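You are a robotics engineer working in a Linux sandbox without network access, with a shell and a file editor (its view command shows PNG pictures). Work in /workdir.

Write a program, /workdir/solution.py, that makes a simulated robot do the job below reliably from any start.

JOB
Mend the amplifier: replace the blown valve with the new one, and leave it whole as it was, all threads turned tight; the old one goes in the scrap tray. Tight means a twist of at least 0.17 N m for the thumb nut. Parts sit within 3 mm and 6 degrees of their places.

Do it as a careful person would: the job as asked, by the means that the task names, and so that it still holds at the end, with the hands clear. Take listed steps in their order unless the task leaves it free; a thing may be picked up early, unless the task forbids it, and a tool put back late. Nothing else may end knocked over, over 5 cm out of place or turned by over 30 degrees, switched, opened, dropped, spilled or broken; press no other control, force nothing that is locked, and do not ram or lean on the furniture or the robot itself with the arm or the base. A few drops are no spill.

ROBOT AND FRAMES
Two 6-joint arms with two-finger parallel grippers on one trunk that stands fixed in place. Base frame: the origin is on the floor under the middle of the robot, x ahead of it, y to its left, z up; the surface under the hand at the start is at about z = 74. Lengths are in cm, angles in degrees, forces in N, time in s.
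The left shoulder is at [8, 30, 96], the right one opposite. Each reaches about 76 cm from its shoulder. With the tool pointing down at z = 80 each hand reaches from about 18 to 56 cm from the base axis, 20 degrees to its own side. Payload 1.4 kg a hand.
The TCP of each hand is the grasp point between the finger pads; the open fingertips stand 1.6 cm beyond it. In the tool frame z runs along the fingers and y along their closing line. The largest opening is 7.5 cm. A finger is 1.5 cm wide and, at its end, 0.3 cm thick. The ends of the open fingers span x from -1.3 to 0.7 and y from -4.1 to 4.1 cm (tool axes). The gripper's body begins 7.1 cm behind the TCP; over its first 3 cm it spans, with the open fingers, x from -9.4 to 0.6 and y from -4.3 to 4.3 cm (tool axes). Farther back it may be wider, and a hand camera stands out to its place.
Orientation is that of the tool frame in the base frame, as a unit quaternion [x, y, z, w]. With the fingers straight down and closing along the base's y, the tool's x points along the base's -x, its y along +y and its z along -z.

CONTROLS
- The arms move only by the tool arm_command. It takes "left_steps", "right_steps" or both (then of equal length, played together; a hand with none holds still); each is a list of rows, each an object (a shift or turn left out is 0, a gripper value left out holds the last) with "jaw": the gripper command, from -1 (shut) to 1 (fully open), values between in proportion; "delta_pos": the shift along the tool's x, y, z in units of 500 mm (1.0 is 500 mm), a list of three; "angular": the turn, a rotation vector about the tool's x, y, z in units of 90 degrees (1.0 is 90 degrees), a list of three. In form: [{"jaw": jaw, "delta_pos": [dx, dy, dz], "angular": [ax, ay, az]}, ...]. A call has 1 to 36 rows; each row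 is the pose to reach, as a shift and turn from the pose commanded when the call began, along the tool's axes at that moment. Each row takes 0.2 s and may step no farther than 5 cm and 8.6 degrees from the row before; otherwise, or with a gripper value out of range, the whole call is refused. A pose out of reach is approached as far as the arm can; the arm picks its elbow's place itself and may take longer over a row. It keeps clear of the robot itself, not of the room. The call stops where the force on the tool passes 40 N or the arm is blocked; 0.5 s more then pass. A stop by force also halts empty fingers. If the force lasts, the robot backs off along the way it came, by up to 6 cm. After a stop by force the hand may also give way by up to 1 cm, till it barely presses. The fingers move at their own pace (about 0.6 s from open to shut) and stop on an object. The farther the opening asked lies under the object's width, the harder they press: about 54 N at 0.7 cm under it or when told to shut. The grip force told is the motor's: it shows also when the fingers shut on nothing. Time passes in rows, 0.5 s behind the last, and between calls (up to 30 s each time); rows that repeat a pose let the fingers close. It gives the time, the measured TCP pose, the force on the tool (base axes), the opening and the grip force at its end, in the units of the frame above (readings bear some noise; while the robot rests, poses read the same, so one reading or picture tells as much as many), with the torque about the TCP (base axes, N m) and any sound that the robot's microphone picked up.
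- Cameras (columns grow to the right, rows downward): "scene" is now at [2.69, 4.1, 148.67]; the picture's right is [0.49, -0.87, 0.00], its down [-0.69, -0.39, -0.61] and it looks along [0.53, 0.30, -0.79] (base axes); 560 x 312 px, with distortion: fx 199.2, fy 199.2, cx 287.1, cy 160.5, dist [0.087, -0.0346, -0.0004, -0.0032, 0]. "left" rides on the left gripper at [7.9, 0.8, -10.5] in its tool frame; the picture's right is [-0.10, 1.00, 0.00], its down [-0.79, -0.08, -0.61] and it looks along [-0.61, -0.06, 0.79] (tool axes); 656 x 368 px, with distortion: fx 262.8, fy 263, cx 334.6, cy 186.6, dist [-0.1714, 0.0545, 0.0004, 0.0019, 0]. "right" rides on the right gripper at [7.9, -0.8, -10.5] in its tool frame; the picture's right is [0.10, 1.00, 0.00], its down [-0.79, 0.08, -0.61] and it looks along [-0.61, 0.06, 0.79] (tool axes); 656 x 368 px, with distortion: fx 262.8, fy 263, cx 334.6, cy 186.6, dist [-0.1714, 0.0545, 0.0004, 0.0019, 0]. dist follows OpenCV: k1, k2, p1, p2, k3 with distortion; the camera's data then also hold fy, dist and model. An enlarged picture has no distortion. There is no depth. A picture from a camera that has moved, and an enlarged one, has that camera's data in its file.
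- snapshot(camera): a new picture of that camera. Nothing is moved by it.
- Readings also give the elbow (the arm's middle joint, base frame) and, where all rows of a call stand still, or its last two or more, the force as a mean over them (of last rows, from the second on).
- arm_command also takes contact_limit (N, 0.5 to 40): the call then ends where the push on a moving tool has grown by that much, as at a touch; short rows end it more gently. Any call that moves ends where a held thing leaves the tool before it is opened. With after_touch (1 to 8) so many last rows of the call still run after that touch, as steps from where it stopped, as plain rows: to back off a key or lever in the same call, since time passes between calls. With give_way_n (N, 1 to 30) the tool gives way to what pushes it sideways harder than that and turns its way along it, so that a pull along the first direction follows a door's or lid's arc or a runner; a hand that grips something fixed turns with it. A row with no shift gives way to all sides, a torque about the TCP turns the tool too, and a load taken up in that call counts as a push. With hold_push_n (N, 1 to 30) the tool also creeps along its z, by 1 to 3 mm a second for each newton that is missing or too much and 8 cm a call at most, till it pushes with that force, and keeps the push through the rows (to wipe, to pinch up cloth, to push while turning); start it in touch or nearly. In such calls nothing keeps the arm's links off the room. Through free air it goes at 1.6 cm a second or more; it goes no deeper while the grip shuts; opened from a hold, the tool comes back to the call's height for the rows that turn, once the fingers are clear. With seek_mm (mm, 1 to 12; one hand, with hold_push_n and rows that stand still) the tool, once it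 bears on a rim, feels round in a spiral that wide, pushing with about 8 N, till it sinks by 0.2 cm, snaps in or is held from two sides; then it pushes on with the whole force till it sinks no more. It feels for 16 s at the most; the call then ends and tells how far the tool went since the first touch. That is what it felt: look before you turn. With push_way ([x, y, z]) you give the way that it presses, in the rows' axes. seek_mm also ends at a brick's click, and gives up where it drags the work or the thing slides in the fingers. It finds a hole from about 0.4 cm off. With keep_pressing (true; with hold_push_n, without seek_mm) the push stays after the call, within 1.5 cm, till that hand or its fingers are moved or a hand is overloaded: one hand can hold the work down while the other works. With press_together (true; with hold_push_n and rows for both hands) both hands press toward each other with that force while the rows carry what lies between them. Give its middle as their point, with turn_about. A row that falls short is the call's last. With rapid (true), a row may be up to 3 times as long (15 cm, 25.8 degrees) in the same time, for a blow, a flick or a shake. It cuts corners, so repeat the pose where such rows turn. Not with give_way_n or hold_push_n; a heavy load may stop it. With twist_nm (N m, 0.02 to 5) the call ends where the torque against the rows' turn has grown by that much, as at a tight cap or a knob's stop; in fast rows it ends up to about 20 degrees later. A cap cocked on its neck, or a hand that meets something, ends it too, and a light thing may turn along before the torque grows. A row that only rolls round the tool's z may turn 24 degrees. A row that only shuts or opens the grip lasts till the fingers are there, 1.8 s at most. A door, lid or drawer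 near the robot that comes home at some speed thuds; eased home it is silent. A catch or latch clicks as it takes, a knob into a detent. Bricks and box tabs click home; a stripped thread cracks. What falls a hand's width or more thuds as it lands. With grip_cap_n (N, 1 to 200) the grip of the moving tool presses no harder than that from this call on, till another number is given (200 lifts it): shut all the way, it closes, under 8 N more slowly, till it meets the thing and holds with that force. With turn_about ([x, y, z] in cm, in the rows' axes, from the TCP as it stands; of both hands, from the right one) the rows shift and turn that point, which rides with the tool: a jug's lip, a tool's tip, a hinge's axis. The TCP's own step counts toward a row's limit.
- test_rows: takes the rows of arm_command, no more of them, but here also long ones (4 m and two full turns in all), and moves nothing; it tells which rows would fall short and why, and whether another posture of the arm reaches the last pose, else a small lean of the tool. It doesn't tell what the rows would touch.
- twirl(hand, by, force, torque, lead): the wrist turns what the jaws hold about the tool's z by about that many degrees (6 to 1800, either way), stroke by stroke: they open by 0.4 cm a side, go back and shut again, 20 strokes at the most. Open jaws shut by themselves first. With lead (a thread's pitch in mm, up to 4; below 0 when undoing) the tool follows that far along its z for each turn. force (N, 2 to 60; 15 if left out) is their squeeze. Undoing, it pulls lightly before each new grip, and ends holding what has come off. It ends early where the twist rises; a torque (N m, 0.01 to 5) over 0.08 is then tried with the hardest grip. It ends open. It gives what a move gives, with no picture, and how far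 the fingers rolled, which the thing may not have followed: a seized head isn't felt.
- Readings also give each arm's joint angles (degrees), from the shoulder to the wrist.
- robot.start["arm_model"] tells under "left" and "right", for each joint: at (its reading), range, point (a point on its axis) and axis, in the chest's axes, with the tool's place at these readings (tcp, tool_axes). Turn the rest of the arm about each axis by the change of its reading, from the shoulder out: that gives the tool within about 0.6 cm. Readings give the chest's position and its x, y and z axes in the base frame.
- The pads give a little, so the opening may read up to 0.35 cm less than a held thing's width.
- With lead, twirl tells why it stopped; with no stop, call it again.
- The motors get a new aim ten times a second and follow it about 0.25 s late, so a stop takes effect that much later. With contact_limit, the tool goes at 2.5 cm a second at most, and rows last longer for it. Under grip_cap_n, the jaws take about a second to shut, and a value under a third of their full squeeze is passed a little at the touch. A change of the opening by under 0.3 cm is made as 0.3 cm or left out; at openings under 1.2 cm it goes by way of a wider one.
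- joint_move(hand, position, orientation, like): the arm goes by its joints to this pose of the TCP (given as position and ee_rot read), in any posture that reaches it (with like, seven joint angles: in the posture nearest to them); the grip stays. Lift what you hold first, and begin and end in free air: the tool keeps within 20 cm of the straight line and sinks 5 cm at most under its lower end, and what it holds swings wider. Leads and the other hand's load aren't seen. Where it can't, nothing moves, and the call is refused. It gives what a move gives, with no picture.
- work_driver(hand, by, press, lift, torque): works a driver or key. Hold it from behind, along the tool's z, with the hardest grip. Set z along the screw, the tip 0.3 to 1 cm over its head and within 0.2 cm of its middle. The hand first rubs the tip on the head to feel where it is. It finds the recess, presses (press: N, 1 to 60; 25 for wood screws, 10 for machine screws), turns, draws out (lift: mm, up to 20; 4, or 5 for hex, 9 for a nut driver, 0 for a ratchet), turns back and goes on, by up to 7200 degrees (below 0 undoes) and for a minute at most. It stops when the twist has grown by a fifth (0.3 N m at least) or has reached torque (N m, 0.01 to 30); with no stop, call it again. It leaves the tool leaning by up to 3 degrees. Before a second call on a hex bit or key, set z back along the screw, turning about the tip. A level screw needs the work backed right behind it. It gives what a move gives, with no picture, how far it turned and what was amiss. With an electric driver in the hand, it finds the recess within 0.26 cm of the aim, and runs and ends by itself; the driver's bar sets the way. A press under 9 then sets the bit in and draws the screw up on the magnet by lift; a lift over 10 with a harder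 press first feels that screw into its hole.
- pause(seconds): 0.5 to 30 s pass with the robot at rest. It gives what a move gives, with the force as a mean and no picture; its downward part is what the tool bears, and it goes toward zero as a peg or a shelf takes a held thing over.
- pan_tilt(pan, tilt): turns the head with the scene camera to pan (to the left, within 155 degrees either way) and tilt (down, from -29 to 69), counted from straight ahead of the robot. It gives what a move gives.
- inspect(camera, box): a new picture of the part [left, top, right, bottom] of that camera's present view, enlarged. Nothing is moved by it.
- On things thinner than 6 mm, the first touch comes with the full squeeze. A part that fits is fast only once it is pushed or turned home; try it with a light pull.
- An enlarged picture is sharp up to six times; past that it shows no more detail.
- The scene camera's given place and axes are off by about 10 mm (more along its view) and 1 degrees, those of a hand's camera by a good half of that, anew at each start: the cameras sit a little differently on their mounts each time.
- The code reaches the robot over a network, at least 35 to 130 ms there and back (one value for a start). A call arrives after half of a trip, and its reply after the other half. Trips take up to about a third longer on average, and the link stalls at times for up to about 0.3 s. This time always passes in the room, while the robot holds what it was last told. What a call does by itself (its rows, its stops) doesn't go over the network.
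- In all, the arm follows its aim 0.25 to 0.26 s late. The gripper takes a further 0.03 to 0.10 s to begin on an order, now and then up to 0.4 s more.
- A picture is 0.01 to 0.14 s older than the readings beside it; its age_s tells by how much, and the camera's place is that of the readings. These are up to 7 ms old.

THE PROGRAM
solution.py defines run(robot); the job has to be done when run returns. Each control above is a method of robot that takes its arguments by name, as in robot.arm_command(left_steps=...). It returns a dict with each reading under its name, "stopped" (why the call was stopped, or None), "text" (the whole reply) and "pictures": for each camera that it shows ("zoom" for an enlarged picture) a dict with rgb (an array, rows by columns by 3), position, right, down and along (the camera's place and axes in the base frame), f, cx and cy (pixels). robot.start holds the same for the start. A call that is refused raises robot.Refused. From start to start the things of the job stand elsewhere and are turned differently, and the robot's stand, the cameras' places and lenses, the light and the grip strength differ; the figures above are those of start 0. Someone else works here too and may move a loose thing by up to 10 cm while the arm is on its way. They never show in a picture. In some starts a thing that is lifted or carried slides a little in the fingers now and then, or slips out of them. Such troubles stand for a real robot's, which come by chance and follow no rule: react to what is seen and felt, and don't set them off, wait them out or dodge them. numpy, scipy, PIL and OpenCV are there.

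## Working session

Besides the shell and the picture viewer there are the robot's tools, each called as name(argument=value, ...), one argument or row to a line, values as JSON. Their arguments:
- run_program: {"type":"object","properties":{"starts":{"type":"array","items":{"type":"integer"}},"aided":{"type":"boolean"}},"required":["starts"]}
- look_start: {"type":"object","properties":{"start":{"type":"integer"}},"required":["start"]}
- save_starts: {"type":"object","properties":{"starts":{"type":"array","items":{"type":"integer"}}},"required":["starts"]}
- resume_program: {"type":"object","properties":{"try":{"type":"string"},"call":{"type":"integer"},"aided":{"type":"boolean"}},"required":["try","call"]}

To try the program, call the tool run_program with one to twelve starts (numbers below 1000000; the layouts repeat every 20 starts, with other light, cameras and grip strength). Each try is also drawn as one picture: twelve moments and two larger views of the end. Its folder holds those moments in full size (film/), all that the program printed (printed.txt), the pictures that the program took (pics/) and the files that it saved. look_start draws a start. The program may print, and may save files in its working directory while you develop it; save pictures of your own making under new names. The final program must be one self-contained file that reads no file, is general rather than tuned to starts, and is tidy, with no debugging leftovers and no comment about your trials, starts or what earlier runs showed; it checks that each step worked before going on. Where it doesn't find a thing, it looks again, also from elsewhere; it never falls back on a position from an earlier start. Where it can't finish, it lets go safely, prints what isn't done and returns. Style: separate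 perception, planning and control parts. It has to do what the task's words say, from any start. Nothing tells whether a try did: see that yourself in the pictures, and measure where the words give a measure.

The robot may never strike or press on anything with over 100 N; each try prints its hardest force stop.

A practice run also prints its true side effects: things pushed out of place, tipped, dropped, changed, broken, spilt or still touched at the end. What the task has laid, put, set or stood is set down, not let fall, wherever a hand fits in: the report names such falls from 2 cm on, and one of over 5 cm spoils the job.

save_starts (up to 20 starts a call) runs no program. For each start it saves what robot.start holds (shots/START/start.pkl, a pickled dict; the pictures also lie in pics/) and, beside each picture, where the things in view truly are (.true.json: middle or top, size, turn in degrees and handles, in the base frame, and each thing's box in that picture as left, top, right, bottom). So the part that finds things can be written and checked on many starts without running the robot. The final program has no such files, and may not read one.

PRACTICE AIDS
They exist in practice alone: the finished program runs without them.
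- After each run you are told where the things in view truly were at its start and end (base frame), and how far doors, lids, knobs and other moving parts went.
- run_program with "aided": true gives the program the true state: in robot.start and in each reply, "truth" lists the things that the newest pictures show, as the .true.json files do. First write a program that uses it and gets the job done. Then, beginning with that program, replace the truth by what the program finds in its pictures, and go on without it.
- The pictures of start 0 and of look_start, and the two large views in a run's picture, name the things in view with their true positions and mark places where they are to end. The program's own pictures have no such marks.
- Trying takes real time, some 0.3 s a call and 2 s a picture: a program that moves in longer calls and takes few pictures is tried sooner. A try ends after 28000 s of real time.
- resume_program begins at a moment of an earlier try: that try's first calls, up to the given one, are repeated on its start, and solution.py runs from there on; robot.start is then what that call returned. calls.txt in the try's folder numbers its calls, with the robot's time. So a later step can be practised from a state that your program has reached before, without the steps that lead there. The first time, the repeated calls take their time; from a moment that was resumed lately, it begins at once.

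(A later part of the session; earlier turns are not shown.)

```bash
cd /workdir && sed -n 14,142p dev/p0_geometry.py | grep -n "^def \|\"\"\"" | cut -c1-150; for r in 036_start100 036_start104 036_start108 036_start110 036_start113 036_start106 036_start102 036_start116; do grep -H "== LIES\|== DROP" runs/$r/trace.txt | sed 's/runs.036_//; s/.trace.txt//' | grep LIES | sed "s/'size[^]]*], //; s/'foot.*//; s/'//g" | cut -c1-140; done | awk '{k=$1 $6 $7; printf "%s", (k==p? " "$2 : "\n"$0); p=k}'; cat dev/dbg.py | head -40
```

```text
10:def unit(v):
15:def wrap(angle, period=360.0):
19:def bearing(v):
24:def angle_between(a, b):
28:def combinations(*values):
29:    """One flat array for each list of values; together they run through all combinations."""
33:def shift(x, y=None, z=None):
40:def turn(rotation_vector):
46:def turn_in_plane(angle, first, second):
54:def turn_x(angle):
58:def turn_y(angle):
62:def turn_z(angle):
66:def inverse(pose):
73:def apply(pose, points):
79:def raised(pose, height):
83:def rotation_of(pose):
87:def to_twist(pose):
91:def from_twist(twist):
95:def frame(origin, z_axis, x_hint):
96:    """The pose with this origin and z axis whose x axis is nearest to x_hint."""
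104:def level(pose, height=None):
105:    """The pose set upright, optionally at a given height."""
110:def gap(a, b):
111:    """Distance and angle between two poses."""
116:def adjoint(pose):
117:    """Matrix that carries small twists out of the frame `pose`."""
125:def spread(pose, shifts, turns):
126:    """Base-frame covariance of random shifts along and turns about a frame's axes."""

start100: 195  324.3     == LIES [{name: guard cage, centre: [46.4, 24.7, 88.1], yaw: -43.0, tilt: 79,  198 200
start100: 245  394.5       == LIES [{name: keeper bar, centre: [48.4, 16.1, 84.3], yaw: -36.0, tilt: 10,  248 251
start100: 296  464.3     == LIES [{name: valve shield, centre: [46.4, 19.8, 88.8], yaw: -79.0, tilt: 23,  299 301
start100: 350  536.3         == LIES [{name: blown valve, centre: [37.9, 14.1, 77.6], yaw: -79.0, tilt: 34,  353 355
start104: 247  376.9       == LIES [{name: guard cage, centre: [46.1, -9.0, 87.3], yaw: -174.0, tilt: 4,  250 252
start104: 365  540.4       == LIES [{name: keeper bar, centre: [31.7, -19.0, 79.4], yaw: -83.0, tilt: 12,  368 370
start108: 178  293.7       == LIES [{name: guard cage, centre: [44.8, 27.7, 87.3], yaw: -80.0, tilt: 5,  181 183
start108: 246  374.8     == LIES [{name: keeper bar, centre: [-3.8, 30.1, 0.4], yaw: -42.0, tilt: 180, 
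start108: 289  415.8     == LIES [{name: valve shield, centre: [47.2, 50.8, 76.0], yaw: -121.0, tilt: 90,  292 295
start108: 339  482.8     == LIES [{name: blown valve, centre: [48.0, 27.1, 81.8], yaw: -167.0, tilt: 109,  342 344
start110: 206  336.4     == LIES [{name: guard cage, centre: [53.1, -11.4, 80.3], yaw: 176.0, tilt: 0,  209 211
start110: 250  392.9     == LIES [{name: keeper bar, centre: [20.0, -11.5, 5.0], yaw: -71.0, tilt: 180, 
start110: 290  433.7     == LIES [{name: valve shield, centre: [36.0, -38.2, 78.8], yaw: 164.0, tilt: 30,  293 296
start110: 336  502.3     == LIES [{name: blown valve, centre: [13.6, -83.2, 75.5], yaw: 11.0, tilt: 92,  339 341
start113: 190  321.4       == LIES [{name: guard cage, centre: [37.4, 23.5, 90.1], yaw: -71.0, tilt: 59,  193 195
start106: 183  310.8     == LIES [{name: guard cage, centre: [9.7, 30.5, 2.8], yaw: 2.0, tilt: 90, 
start106: 222  353.6     == LIES [{name: keeper bar, centre: [35.3, 16.4, 74.4], yaw: -111.0, tilt: 0,  225 227
start106: 269  409.4     == LIES [{name: valve shield, centre: [17.7, 46.0, 2.0], yaw: -176.0, tilt: 90, 
start106: 306  462.0     == LIES [{name: blown valve, centre: [48.4, 1.4, 75.6], yaw: 70.0, tilt: 92,  309 311
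start102: 183  298.6     == LIES [{name: guard cage, centre: [-1.2, 43.6, 2.8], yaw: -79.0, tilt: 90, 
start102: 218  334.4     == LIES [{name: keeper bar, centre: [18.9, 27.9, 0.4], yaw: -171.0, tilt: 180, 
start102: 257  374.1     == LIES [{name: valve shield, centre: [31.5, 27.6, 76.0], yaw: -78.0, tilt: 91,  260 263
start102: 309  449.2     == LIES [{name: blown valve, centre: [46.8, 19.6, 83.6], yaw: -106.0, tilt: 0,  312 314import pickle,glob,os,sys,time
np.set_printoptions(precision=2,suppress=True,linewidth=170)
def overlay(view,bodies,others=(),scale=2,gamma=0.6,spacing=4,crop=None,text=None,flip=False):
    im=(255*(np.clip(view.rgb,0,255)/255)**gamma).astype(np.uint8)[...,::-1]
    im=np.ascontiguousarray(cv2.resize(im,None,fx=scale,fy=scale,interpolation=cv2.INTER_CUBIC))
    for k,(p,s) in enumerate(bodies):
        e=Edges(view,p,s,list(others)+[b for j,b in enumerate(bodies) if j!=k],spacing)
        for q,sg in zip(e.pixels,e.signed):
            cv2.circle(im,tuple(np.rint(((q+.5)*scale-.5)*16).astype(int).tolist()),10,(0,255,0) if sg else (255,255,0),-1,cv2.LINE_AA,4)
    if crop is not None: im=np.ascontiguousarray(im[int(crop[1]*scale):int(crop[3]*scale),int(crop[0]*scale):int(crop[2]*scale)])
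    if flip: im=np.ascontiguousarray(im[::-1,::-1])
    if text: cv2.putText(im,text,(4,16),0,0.55,(0,255,255),1)
    return im
def sheet(ims,cols=2,out='/workdir/pics/a.png'):
    h=max(i.shape[0] for i in ims); w=max(i.shape[1] for i in ims); o=[]
    for i in ims:
        c=np.zeros((h,w,3),np.uint8); c[:i.shape[0],:i.shape[1]]=i; o.append(c)
    while len(o)%cols: o.append(o[0]*0)
    cv2.imwrite(out,np.vstack([np.hstack(o[i:i+cols]) for i in range(0,len(o),cols)]))
def tw(T):
    t=to_twist(T); return np.r_[t[:3],np.degrees(t[3:])]
def true(r,name): return [t for t in r.get('truth',[]) if t['name']==name and 'centre' in t]
def true_amp(r):
    c=true(r,'guard cage')[0]; a=true(r,'valve amplifier')[0]
    return shift(c['centre'][0],c['centre'][1],74)@turn_z(c['yaw'])
```

```bash
cd /workdir/dev; ls; wc -l p*.py; ls ../runs | tail -20
```

```text
D1.pkl
D143.pkl
DF.pkl
body.py
bundle.py
dbg.py
e1.py
ed.py
f1.py
fr.pkl
fr.py
fr2.py
hooks.py
k153.pkl
ld.py
lg.py
lib0.py
mk.py
mock.py
nut2.py
nut3.py
nut4.py
nut5.py
nutset.py
old
p0_geometry.py
p1_arm.py
p2_fit.py
p2b_search.py
p3_models.py
p4_calib.py
p5_control.py
p6_world.py
p7_plan.py
p8_skills.py
pl1.py
pl2.py
pl2b.py
pl3.py
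poses5.pkl
r1.txt
r2.txt
rect.py
reg.py
rp.py
slips.py
sm.py
st1.py
st2.py
st3.py
st4.py
st5.py
st6.py
st7.py
st8.py
st9.py
sur.py
survey.pkl
t.py
t2.py
tr.sh
v1.py
v2.py
valves.pkl
x_bar.py
x_body.py
x_drop.py
x_fall.py
x_rake.py
x_side.py
x_twist.py
   142 p0_geometry.py
    60 p1_arm.py
   437 p2_fit.py
   167 p2b_search.py
   134 p3_models.py
   118 p4_calib.py
   191 p5_control.py
   327 p6_world.py
   720 p7_plan.py
   877 p8_skills.py
    28 pl1.py
    26 pl2.py
    28 pl2b.py
    14 pl3.py
  3269 total
045_start184
045_start185
045_start186
045_start187
045_start188
045_start189
045_start192
045_start194
046_start195
046_start196
046_start197
046_start198
046_start199
046_start200
046_start204
046_start210
046_start211
046_start212
046_start213
046_start214
```

```bash
cd /workdir/dev; cat p2b_search.py
```

```text
# =============================================================================
# Perception: finding things on the table by their colours
# =============================================================================

def table_grid(centre, half, cell, height=TABLE):
    steps = np.arange(-round(half / cell), round(half / cell) + 1) * cell
    return np.stack(np.broadcast_arrays(centre[0] + steps[:, None], centre[1] + steps, height), -1)


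def shade_and_tint(rgb, table_colour):
    """Brightness and hue of colours, measured against the table's."""
    ratio = np.asarray(rgb, float) / table_colour
    mean = ratio.mean(-1, keepdims=True)
    return np.log(mean[..., 0] + 0.1), (ratio - mean) / (mean + 0.15)


def likeness(shade, tint, name):
    own_shade, own_tint = shade_and_tint(COLOURS[name], COLOURS["table"])
    strength = np.linalg.norm(own_tint)
    spread_shade, spread_tint = 0.2 + 0.25 * strength + 0.06 * abs(own_shade), 0.09 + 0.22 * strength
    square = ((shade - own_shade) / spread_shade) ** 2 + ((tint - own_tint) ** 2).sum(-1) / spread_tint ** 2
    return np.exp(-0.5 * square)


def commonest_grey(rgb):
    rgb = rgb[(np.abs(warmth(rgb)) < 0.3) & (rgb.mean(1) > 45)]
    if len(rgb) < 20:
        return np.array(COLOURS["table"], float)
    some = rgb[::len(rgb) // 600 + 1]
    shade, tint = shade_and_tint(some, np.median(rgb, axis=0))
    traits = np.column_stack([shade / 0.12, tint / 0.025])
    near = cdist(traits, traits) < 1
    return some[near[near.sum(1).argmax()]].mean(0)


def search(view, table, solids, attitudes, centre, radius, others=(), count=3):
    """The likeliest (score, pose) pairs for a body that rests on a table within `radius` of `centre`."""
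    corners = apply(attitudes, corners_of(solids))
    extent, height = np.linalg.norm(corners[..., :2], axis=-1).max(), corners[..., 2].max() / 2
    cell = extent / 13
    half = extent + 1.2 * height + 3 * cell
    places = table_grid(centre, radius, cell)
    pattern = view.project(table_grid(centre, half, cell, TABLE + height))[0]
    ground = table_grid(centre, cell * (len(places) // 2 + len(pattern) // 2), cell, TABLE + height)
    pixels, depth = view.project(ground)
    hidden = view.cast(pixels.reshape(-1, 2), others)[0].reshape(depth.shape) < depth + 2 * height
    known = view.contains(pixels) & (depth > 2) & ~hidden
    blur = round(max(0.5, 0.35 * cell * view.f / max(np.median(depth), 2)), 1)
    shade, tint = shade_and_tint(view.colours(pixels, blur), table.colour_in(view))
    bare = likeness(shade, tint, "table")
    evidence = {solid.colour: known * (likeness(shade, tint, solid.colour) - 0.5 * bare)
                for solid in solids if solid.weight}
    evidence["table"] = known * (bare - 0.5)
    scores = []
    for attitude in attitudes:
        names = view.cast(pattern.reshape(-1, 2), [(shift(*centre[:2], TABLE) @ attitude, solids)])[1]
        names = names.reshape(pattern.shape[:2])
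        masks = {name: names == name for name in evidence}
        masks["table"] = ndimage.binary_dilation(names != "table", iterations=3) & masks["table"]
        weights = {name: np.sqrt(mask.sum()) for name, mask in masks.items()}
        scores.append(sum(cv2.matchTemplate(evidence[name].astype(np.float32), mask.astype(np.float32), cv2.TM_CCORR)
                          / max(weights[name], 1) for name, mask in masks.items()) / sum(weights.values()))
    scores, found = np.where(table.lookup(table.beyond, places, False), -1, scores), []
    for _ in range(count):
        best, row, column = np.unravel_index(scores.argmax(), scores.shape)
        found.append((scores[best, row, column], shift(places[row, column]) @ attitudes[best]))
        alike = np.einsum("nij,ij->n", attitudes[:, :3, :3], attitudes[best, :3, :3]) > 2
        scores[alike[:, None, None] & (np.linalg.norm(places - places[row, column], axis=-1) < extent / 2)] = -1
    return found


def scan(view, table, solids, attitudes, others, count):
    """Like `search`, over all of the work area that the view shows."""
    pitch = 0.4 * max(view.pose[2, 3] - TABLE, 28)
    centres = table_grid((47, 0), 70, pitch).reshape(-1, 3) + [pitch / 2, pitch / 2, 0]
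    pixels, depth = view.project(centres)
    centres = centres[view.contains(pixels, -30) & (depth > 2) & (np.abs(centres[:, :2] - (50, 0)) < (45, 68)).all(1)]
    rough = [hit for centre in centres
             for hit in search(view, table, solids, attitudes, centre, 0.55 * pitch, others, 2)]
    found = []
    for _, guess in sorted(rough, key=lambda hit: -hit[0])[:2 * count]:
        score, pose = search(view, table, solids, attitudes, guess[:3, 3], 4, others, 1)[0]
        if all((np.array(gap(pose, other)) > (2.5, 40)).any() for _, other in found):
            found.append((score, pose))
    return sorted(found, key=lambda hit: -hit[0])[:count]


class TableMap:
    """Where the table is bare, and how high unknown things on it can be."""

    CELL, HIGHEST = 0.5, 30

    def __init__(self):
        self.points = table_grid((50, 0), 80, self.CELL)[70:270]
        self.bare = np.zeros(self.points.shape[:2], bool)
        self.beyond = np.zeros(self.bare.shape, bool)
        self.explained = np.zeros(self.bare.shape, bool)
        self.inland = np.zeros(self.bare.shape)
        self.tops = np.zeros(self.bare.shape)
        self.bound = np.full(self.bare.shape, float(self.HIGHEST))
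        self.distances = np.full((*self.bare.shape, self.HIGHEST + 6), 99.0)

    def lookup(self, values, points, outside):
        """The values of the cells under base-frame points."""
        index = np.rint((points[..., :2] - self.points[0, 0, :2]) / self.CELL).astype(int)
        inside = ((index >= 0) & (index < self.bare.shape)).all(-1)
        index = np.where(inside[..., None], index, 0)
        if values.ndim == 3:
            layer = np.clip(np.rint(points[..., 2] - TABLE), 0, values.shape[2] - 1).astype(int)
            return np.where(inside, values[index[..., 0], index[..., 1], layer], outside)
        return np.where(inside, values[index[..., 0], index[..., 1]], outside)

    def colour_in(self, view):
        """The colour that a view shows the table in."""
        if view.table_colour is None:
            points = self.points[self.bare] if self.bare.any() else table_grid((50, 0), 26, 1)
            pixels, depth = view.project(points.reshape(-1, 3)[:30000])
            view.table_colour = commonest_grey(view.colours(pixels[None], 1.5)[0][view.contains(pixels) & (depth > 2)])
        return view.table_colour

    def update(self, view, table_colour, things, hands):
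        """Take in a view that shows the (pose, solids) pairs of known things and of the hands."""
        pixels, depth = view.project(self.points)
        seen = view.contains(pixels, 2) & (depth > 2) & (np.linalg.norm(self.points - view.pose[:3, 3], axis=-1) < 130)
        known, own = np.zeros_like(seen), np.zeros_like(seen)
        known[seen] = view.cast(pixels[seen], things)[0] < np.inf
        own[seen] = view.cast(pixels[seen], hands)[0] < np.inf
        blur = round(max(0.7, 0.45 * self.CELL * view.f / np.median(depth[seen])), 1)
        shade, tint = shade_and_tint(view.colours(pixels, blur), table_colour)
        traits = np.dstack([shade, 3 * tint])
        rough = np.linalg.norm(ndimage.morphological_gradient(traits, (3, 3, 1)), axis=-1)
        plain = seen & ~known & ~own & (rough < 0.085) & (np.linalg.norm(tint, axis=-1) < 0.07)
        patches, count = ndimage.label(ndimage.binary_opening(plain, np.ones((3, 3))))
        halo, bare = ndimage.binary_dilation(known, iterations=8), np.zeros_like(seen)
        for patch in (patches == label for label in np.unique(patches[halo | self.bare]) if label):
            if patch.sum() > 60 and np.linalg.norm(np.median(tint[patch], axis=0)) < 0.03:
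                bare |= patch
        bare = ndimage.binary_dilation(bare, np.ones((3, 3)))
        explained = bare | ndimage.binary_dilation(known, iterations=5) | ndimage.binary_dilation(own, iterations=6)
        standing = ndimage.binary_opening(seen & ~explained, np.ones((3, 3)))
        self.bare |= bare
        self.explained |= explained
        eye = view.pose[:3, 3]
        for height in np.arange(0, min(self.HIGHEST, 0.7 * (eye[2] - TABLE))):
            behind = eye + (self.points + height * UP - eye) * (eye[2] - TABLE) / (eye[2] - TABLE - height)
            self.bound[self.lookup(bare, behind, False) & (self.bound > height)] = height
            standing &= ~self.lookup(explained, behind, False)
            self.tops[standing & (self.tops <= height)] = height + 1
        extent = np.zeros(self.bare.shape, np.uint8)
        if self.bare.any():
            cv2.fillConvexPoly(extent, cv2.convexHull(np.argwhere(self.bare)[:, ::-1].astype(np.int32)), 1)
        self.beyond = seen & (extent == 0) & self.bare.any()
        self.inland = ndimage.distance_transform_edt(extent, self.CELL)
        self.heights = np.minimum(self.bound, self.tops) * (self.inland > 2)
        empty = self.heights[..., None] <= np.arange(self.distances.shape[2])
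        if not empty.all():
            self.distances = ndimage.distance_transform_edt(empty, (self.CELL, self.CELL, 1))

    def free(self):
        """For each cell, how far the table is bare around it."""
        return ndimage.distance_transform_edt(self.bare, self.CELL)

    def distance(self, points):
        """How far base-frame points are from unknown things."""
        return self.lookup(self.distances, points, 99.0)
```

```bash
cd /workdir/dev; cat p6_world.py
```

```text
# =============================================================================
# Perception: the things of the job and where they are
# =============================================================================

PINCH, FINGERTIP = np.array([-0.1, 0.0, 0.9]), np.array([0.1, 0.0, 1.45])


def standing(period):
    """The ways to stand for a thing that looks the same after turning by `period`."""
    return turn_z(np.arange(0, period, 15.0))


def lying(middle, height, tilt):
    """The ways to lie for a round thing, with its middle over the origin."""
    return standing(360) @ shift(0, 0, height) @ turn_y(tilt) @ shift(0, 0, -middle)


def fit_outline(view, likeness, solids, poses, reach, loyalty=0.0):
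    """Slide a small body level, by `reach` at most, till pixels of its colour fill its outline and no more.

    Of several poses, the first is kept unless another has more support by `loyalty`.
    """
    cell, half, middle = 0.06, 3.3, apply(poses[0], bounding_ball(solids)[0])
    pattern, ground = (view.project(table_grid(middle, size, cell, middle[2]))[0] for size in (half, half + reach))
    seen, fits = sample(likeness, ground), []
    for pose in poses:
        outline = view.outline(pose, solids)
        inside = sample(outline, pattern) > 0.5
        ring = ndimage.binary_dilation(inside, iterations=7) & ~inside
        template = inside / max(inside.sum(), 1) - ring / max(ring.sum(), 1)
        scores = cv2.matchTemplate(seen, np.float32(template), cv2.TM_CCORR)
        slide = cell * (np.array(np.unravel_index(scores.argmax(), scores.shape)) - len(scores) // 2)
        fits.append(Fit(shift(*slide, 0) @ pose, support=scores.max(), amount=np.sqrt(outline.sum())))
    return max(fits, key=lambda fit: fit.support + loyalty * (fit is fits[0]))


def face_shades(view, pose, radii):
    """Brightness along circles on the face of a nut that a view shows, and how squarely it shows the top."""
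    facing, angles = unit(apply(inverse(pose), view.pose[:3, 3]))[2], np.linspace(0, 2 * np.pi, 48, endpoint=False)
    x, y = np.outer(radii, np.cos(angles)), np.outer(radii, np.sin(angles))
    pixels, depth = view.project(apply(pose, np.dstack([x, y, 0 * x + NUT_HEIGHT * (facing > 0)])))
    return np.log(view.colours(pixels, round(max(0.7, 0.02 * view.f / depth.mean()), 1)).mean(-1) + 20), facing


def hole_contrast(view, pose):
    """How well the rim of a nut's hole shows where a pose has it."""
    (inner, outer, face), _ = face_shades(view, pose, (0.24, 0.44, 0.6))
    return np.median(np.abs(inner - outer) - np.abs(outer - face))


def right_way_round(view, pose):
    """A nut's pose, turned over if need be. The face that shows is plain unless it bears the collar."""
    over, radii = shift(0, 0, NUT_HEIGHT + COLLAR) @ turn_y(180), np.linspace(0.42, 0.98, 15)
    facing = face_shades(view, pose, radii)[1]
    if abs(facing) < 0.42:
        return pose
    top_shown = pose if facing > 0 else pose @ over
    shade = face_shades(view, top_shown, radii)[0]
    roughness = np.abs(shade[4:] + shade[:-4] - 2 * shade[2:-2]).max(0).mean()
    return top_shown if roughness < 0.15 else top_shown @ over


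class Thing:
    """A thing of the job. It stands at `offset` from its carrier, or else in the base frame.

    It looks the same after a spin by `period`. `seat` is its place on the amplifier, `grasp` the
    number of its latest grasp among those of its `handling`, and `bias` the error, in the tool's
    frame, of its fit when it is in a hand. A fit with more support than `sure` leaves no doubt.
    """

    def __init__(self, name, solids, period, attitudes=None, seat=None, bulk=None, sure=0.62):
        self.name, self.solids, self.seat, self.sure = name, solids, seat, sure
        self.attitudes = standing(period) if attitudes is None else attitudes
        self.spins = turn_z(np.arange(0, 360, period))
        self.bulk, self.balls = bulk or solids, cover(solids)
        self.slopes = np.unique(np.rint(angle_between(self.attitudes[:, :3, 2], UP)))
        self.known, self.carrier, self.offset = False, None, None
        self.handling, self.grasp, self.bias = None, None, np.eye(4)

    @property
    def pose(self):
        return self.offset if self.carrier is None else self.carrier.pose @ self.offset

    def middle(self, pose=None):
        return apply(self.pose if pose is None else pose, bounding_ball(self.solids)[0])

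    def bottom(self, pose):
        return apply(pose, corners_of(self.solids))[:, 2].min()

    def floor(self, pose):
        """The height of what bears it."""
        return self.bottom(pose) if self.bottom(pose) > TABLE + 1.5 else TABLE

    def ways_to_rest(self):
        """Its attitudes, in groups of the same slope."""
        return [self.attitudes[np.abs(angle_between(self.attitudes[:, :3, 2], UP) - slope) < 1] for slope in self.slopes]

    def stands_on_table(self):
        return self.known and self.pose[2, 2] > 0.9 and self.floor(self.pose) == TABLE

    def lies_askew(self, pose):
        """Whether it leans on something, or has come to rest above the table."""
        return np.abs(self.slopes - angle_between(pose[:3, 2], UP)).min() > 8 or self.floor(pose) > TABLE

    def shown_in(self, view):
        return view.without_glare() if self.solids is NUT else view

    def put(self, pose, carrier=None):
        self.known, self.carrier = True, carrier
        self.offset = pose if carrier is None else inverse(carrier.pose) @ pose

    def found_at(self, pose):
        """Take the pose, among those that look alike, that is turned least from the last one."""
        poses = pose @ self.spins
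        alike = [1] if self.offset is None else np.einsum("nij,ij->n", poses[:, :3, :3], self.pose[:3, :3])
        self.put(poses[np.argmax(alike)])

    def come_to_rest(self):
        """Tip into the nearest of the ways to rest on a table."""
        axis, middle = self.pose[:3, 2], self.middle()
        tips = self.slopes - angle_between(axis, UP)
        tip = turn(np.radians(tips[np.abs(tips).argmin()]) * unit(np.cross(UP, axis)))
        self.put(shift(middle) @ tip @ shift(-middle) @ self.pose)

    def lose(self):
        self.put(self.pose)
        self.known = False


class World:
    """What is believed about the table, and how pictures correct it."""

    def __init__(self, calibration, arms):
        self.calibration, self.arms, self.table = calibration, arms, TableMap()
        self.uncluttered, self.snags = self.table.explained, []
        socket, valve_attitudes = shift(0, 0, DECK + 0.1), lying(4, 1.5, 92)
        nut_attitudes = np.vstack([standing(1), lying(0.7, NUT_RADIUS, 90), [shift(0, 0, NUT_HEIGHT) @ turn_y(180)]])
        shield_attitudes = np.vstack([standing(1), lying(4.4, 2.04, 90)])
        self.chassis = Thing("amplifier", CHASSIS, 360)
        self.nuts = [Thing("thumb nut", NUT, 5, nut_attitudes, shift(x, 0, DECK + CAGE_HEIGHT))
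                     for x in (-STUD_X, STUD_X)]
        self.cage = Thing("guard cage", CAGE, 180, seat=shift(0, 0, DECK), bulk=CAGE_BULK)
        self.bar = Thing("keeper bar", BAR, 180, seat=shift(0, 0, DECK + SHIELD_HEIGHT), sure=0.7)
        self.shield = Thing("valve shield", SHIELD, 5, shield_attitudes, shift(0, 0, DECK))
        self.old_valve = Thing("blown valve", valve_solids("brown"), 5, valve_attitudes, socket, sure=0.73)
        self.new_valve = Thing("new valve", valve_solids("black"), 5, valve_attitudes, socket, sure=0.73)
        self.tray = Thing("scrap tray", TRAY, 180, bulk=TRAY_BULK)
        self.stand = Thing("valve stand", STAND, 180)
        self.covers = [*self.nuts, self.cage, self.bar, self.shield]
        self.things = [self.chassis, *self.covers, self.old_valve, self.new_valve, self.tray, self.stand]
        self.chassis.carrier, self.chassis.offset = calibration, np.eye(4)
        for part in (*self.covers, self.old_valve):
            part.carrier, part.offset = self.chassis, part.seat

    def load(self, arm):
        return next((thing for thing in self.things if thing.carrier is arm), None)

    def fitted(self, part):
        return part.carrier is self.chassis

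    def present(self):
        return [thing for thing in self.things if (self.chassis if self.fitted(thing) else thing).known]

    def shape(self, thing):
        """A thing's solids with those of the parts fitted to it."""
        return thing.solids + [solid.shifted(part.offset[:3, 3])
                               for part in self.things if part.carrier is thing for solid in part.solids]

    def arm_body(self, arm):
        return np.eye(4), [Balls(*arm_balls(arm.hand, arm.true_joints, arm.opening))]

    def own_bodies(self, view):
        """The robot as a view shows it."""
        return [(np.eye(4), TRUNK)] + [(arm.pose, finger_solids(arm.opening)) if hand == view.camera
                                       else self.arm_body(arm) for hand, arm in self.arms.items()]

    def surroundings(self, view, thing):
        return self.own_bodies(view) + [(other.pose, other.solids) for other in self.present()
                                        if other is not thing and other.carrier is not thing]

    def map_table(self, view):
        colour, self.table = self.table.colour_in(view), TableMap()
        resting = [(thing.pose, thing.solids) for thing in self.present()]
        self.table.update(view, colour, resting, self.own_bodies(view))
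        self.uncluttered = self.uncluttered | self.table.explained

    def fit_fingers(self, view, before=None):
        """Fit the fingers in their own camera's view, going on from an earlier fit."""
        view.pose = CAMERA_MOUNT[view.camera]
        pose, doubt = np.eye(4), spread(view.pose, (0.4, 0.4, 0.7), 0.4)
        if before:
            pose, doubt = before.pose, 2 * before.covariance + 0.003 * doubt
        return fit_body([view], pose, finger_solids(self.arms[view.camera].opening), doubt, spacing=4)

    def observe_amplifier(self, view):
        """Learn from a picture of the amplifier. Returns False if it is not to be seen where it should be."""
        calibration, shape, others = self.calibration, self.shape(self.chassis), self.surroundings(view, self.chassis)
        calibration.loosen_amplifier(0.02, 0.05)
        doubt = 2 * calibration.amplifier_doubt(view) + spread(view.pose, 0.1, 0.3)
        fit = fit_body([view], calibration.amplifier, shape, doubt, others)
        if fit.support < 0.8:
            again = fit_body([view], fit.pose, shape, doubt / 4, others)
            fit = again if again.support > fit.support + 0.05 else fit
        if fit.support < 0.6 or fit.amount < 40 or calibration.surprise(view, fit)[2] > 6.5:
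            return False
        calibration.learn(view, fit)
        view.pose = calibration.true_camera(view.camera, view.reported, view.joints)
        return True

    def relearn_arm(self, view):
        """Learn an arm's errors afresh, if its camera's picture shows the amplifier."""
        before = self.calibration.covariance.copy()
        self.calibration.loosen_arm(view.camera)
        if self.observe_amplifier(view):
            return True
        self.calibration.covariance = before
        return False

    def brassiness(self, view, nut):
        """How much each pixel looks like the brass of a nut, with the other nut left out."""
        rgb = view.without_glare().blurred(1.0) / self.table.colour_in(view)
        brass = np.clip(5 * (rgb[..., 1] - rgb[..., 2]) / (rgb[..., 1] + rgb[..., 2] + 0.1) - 0.5, 0, 1)
        for other in self.present():
            if other in self.nuts and other is not nut:
                brass[view.outline(other.pose, [Cylinder(0, 0, NUT_RADIUS + 0.15, 0, NUT_HEIGHT + 0.1, "brass")])] = 0
        return brass

    def fit_resting(self, view, thing, guess, distance, angle):
        """Fit a thing that may have slid and turned on the table by about so much."""
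        if thing in self.nuts and guess[2, 2] < 0.9:
            middle = thing.middle(guess)
            poses = shift(middle) @ turn_z(angle * np.r_[0:7, -6:0]) @ shift(-middle) @ guess
            return fit_outline(view, self.brassiness(view, thing), NUT, poses, 3 * distance, loyalty=0.02)
        rise, tilt = (distance, angle) if thing not in self.nuts and thing.lies_askew(guess) else (0.05, 0.3)
        freedom = spread(shift(thing.middle(guess)), (distance, distance, rise), (tilt, tilt, angle))
        fit = fit_body([thing.shown_in(view)], guess, self.shape(thing), self.calibration.camera_doubt(view) + freedom,
                       self.surroundings(view, thing), spacing=5)
        if thing is not self.chassis:
            # The distance told by its size is about as doubtful as the height of the table.
            ray, sunk = thing.middle(fit.pose) - view.pose[:3, 3], thing.floor(guess) - thing.bottom(fit.pose)
            fit.pose = shift(0.4 * sunk * ray[2] * ray / (ray @ ray)) @ fit.pose
        return fit

    def fit_gripped(self, view, thing, distance, angle):
        """Fit a thing that may have slid and swung between the fingers by about so much."""
        tool = self.arms[view.camera].pose
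        freedom = spread(tool @ shift(PINCH), (distance, 0.04, distance), (0.4, angle, 0.4))
        bias = tool @ thing.bias @ inverse(tool)
        fit = fit_body([thing.shown_in(view)], bias @ thing.pose, thing.solids, freedom,
                       self.surroundings(view, thing), spacing=5)
        fit.pose = inverse(bias) @ fit.pose
        return fit

    def fit_seated(self, view, part):
        """Fit a part that should be sitting on its seat."""
        pose = self.chassis.pose @ part.seat
        freedom = spread(shift(part.middle(pose)), (0.12, 0.12, 0.5), (1.5, 1.5, 1.5))
        return fit_body([view], pose, part.solids, freedom, self.surroundings(view, part), spacing=5)

    def near_seat(self, part, pose, distance):
        return np.linalg.norm(part.middle(pose) - part.middle(self.chassis.pose @ part.seat)) < distance

    def tray_is_filled(self, view):
        """Whether something covers a part of the tray's floor."""
        x, y = combinations(np.linspace(-5.5, 5.5, 34), np.linspace(-4, 4, 25))
        pixels, depth = view.project(apply(self.tray.pose, np.column_stack([x, y, 0 * x + TRAY_FLOOR])))
        seen = view.contains(pixels) & (view.cast(pixels, self.own_bodies(view))[0] > depth)
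        return (warmth(view.colours(pixels[None])[0][seen]) > -0.08).sum() > 20

    def resting_points(self, view, pixel):
        """Where the middle of a nut that shows at a pixel can be: over the table, or on top of something."""
        points = [view.on_plane(pixel, TABLE + 0.7)]
        for thing in self.present():
            for solid in thing.bulk:
                point = view.on_plane(pixel, apply(thing.pose, solid.corners)[:, 2].max() + 0.7)
                if solid.distance(apply(inverse(thing.pose), [point - 0.7 * UP]))[0] < 0.2:
                    points.append(point)
        return [point for point in points if self.table.lookup(self.uncluttered & (self.table.inland > 0), point, False)]

    def nut_guesses(self, view, nut):
        """Places where a view shows a bit of brass that belongs to nothing else."""
        brass = self.brassiness(view, nut) > 0.8
        stats, pixels = cv2.connectedComponentsWithStats(brass.astype(np.uint8))[2:]
        pixels, sizes = pixels[1:], np.sqrt(stats[1:, cv2.CC_STAT_AREA]) / view.f
        hidden_from, found = view.cast(pixels, self.surroundings(view, nut))[0], []
        for pixel, size, limit in zip(pixels[sizes > 0.005], sizes[sizes > 0.005], hidden_from[sizes > 0.005]):
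            for point in self.resting_points(view, pixel):
                depth = view.project(point)[1]
                if depth < limit and 0.6 < size * depth < 3.4:
                    doubt = 0.1 * np.linalg.norm(point - nut.middle()) + abs(size * depth - 2)
                    found.append((doubt, shift(point - 0.7 * UP)))
        return [pose for _, pose in sorted(found, key=lambda hit: hit[0])[:4]]

    def guesses(self, view, thing):
        """Where in a view a lost thing may be, the likeliest first."""
        if thing in self.nuts:
            return self.nut_guesses(view, thing)
        found = scan(view, self.table, self.shape(thing), thing.attitudes, self.surroundings(view, thing), 4)
        if thing is not self.chassis and thing.offset is not None:
            found.sort(key=lambda hit: 0.003 * np.linalg.norm(thing.middle(hit[1]) - thing.middle()) - hit[0])
        shoulders = [arm_base(hand) for hand in HANDS]
        return [pose for score, pose in found if score > 0.1 and cdist([thing.middle(pose)], shoulders).min() < 82]

    def recognise_nut(self, view, nut, guess, radius):
        brass, floor, fits = self.brassiness(view, nut), nut.floor(guess), []
        found = fit_outline(view, brass, NUT, shift(*nut.middle(guess)[:2], floor) @ nut.attitudes, radius)
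        for attitudes in nut.ways_to_rest() if found.support > 0.5 else ():
            poses = shift(*nut.middle(found.pose)[:2], floor) @ np.concatenate([attitudes, turn_z(7.5) @ attitudes])
            pose = right_way_round(view, fit_outline(view, brass, NUT, poses, 1.2).pose)
            fits.append(fit_outline(view, brass, NUT, [raised(pose, floor - nut.bottom(pose))], 0.6))
        best = max(fits, key=lambda fit: fit.support + np.clip(hole_contrast(view, fit.pose), 0, 0.2), default=found)
        return best if best.support > 0.6 else None

    def recognise(self, view, thing, guess, radius):
        """The fit of a thing that a view shows within `radius` of a guess, if it does."""
        if thing in self.nuts:
            return self.recognise_nut(view, thing, guess, radius)
        near = guess[:3, 3] if thing is self.chassis else thing.middle(guess)
        others, fits = self.surroundings(view, thing), []
        for attitudes in thing.ways_to_rest():
            count = 2 if attitudes[0, 2, 2] < 0.7 else 1
            found = search(view, self.table, self.shape(thing), attitudes, near, radius, others, count)
            fits += [self.fit_resting(view, thing, guess, 0.8, 8) for score, guess in found if score > 0.15]
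        best = max(fits, key=lambda fit: fit.support, default=None)
        return best if best and best.support > thing.sure else None
```

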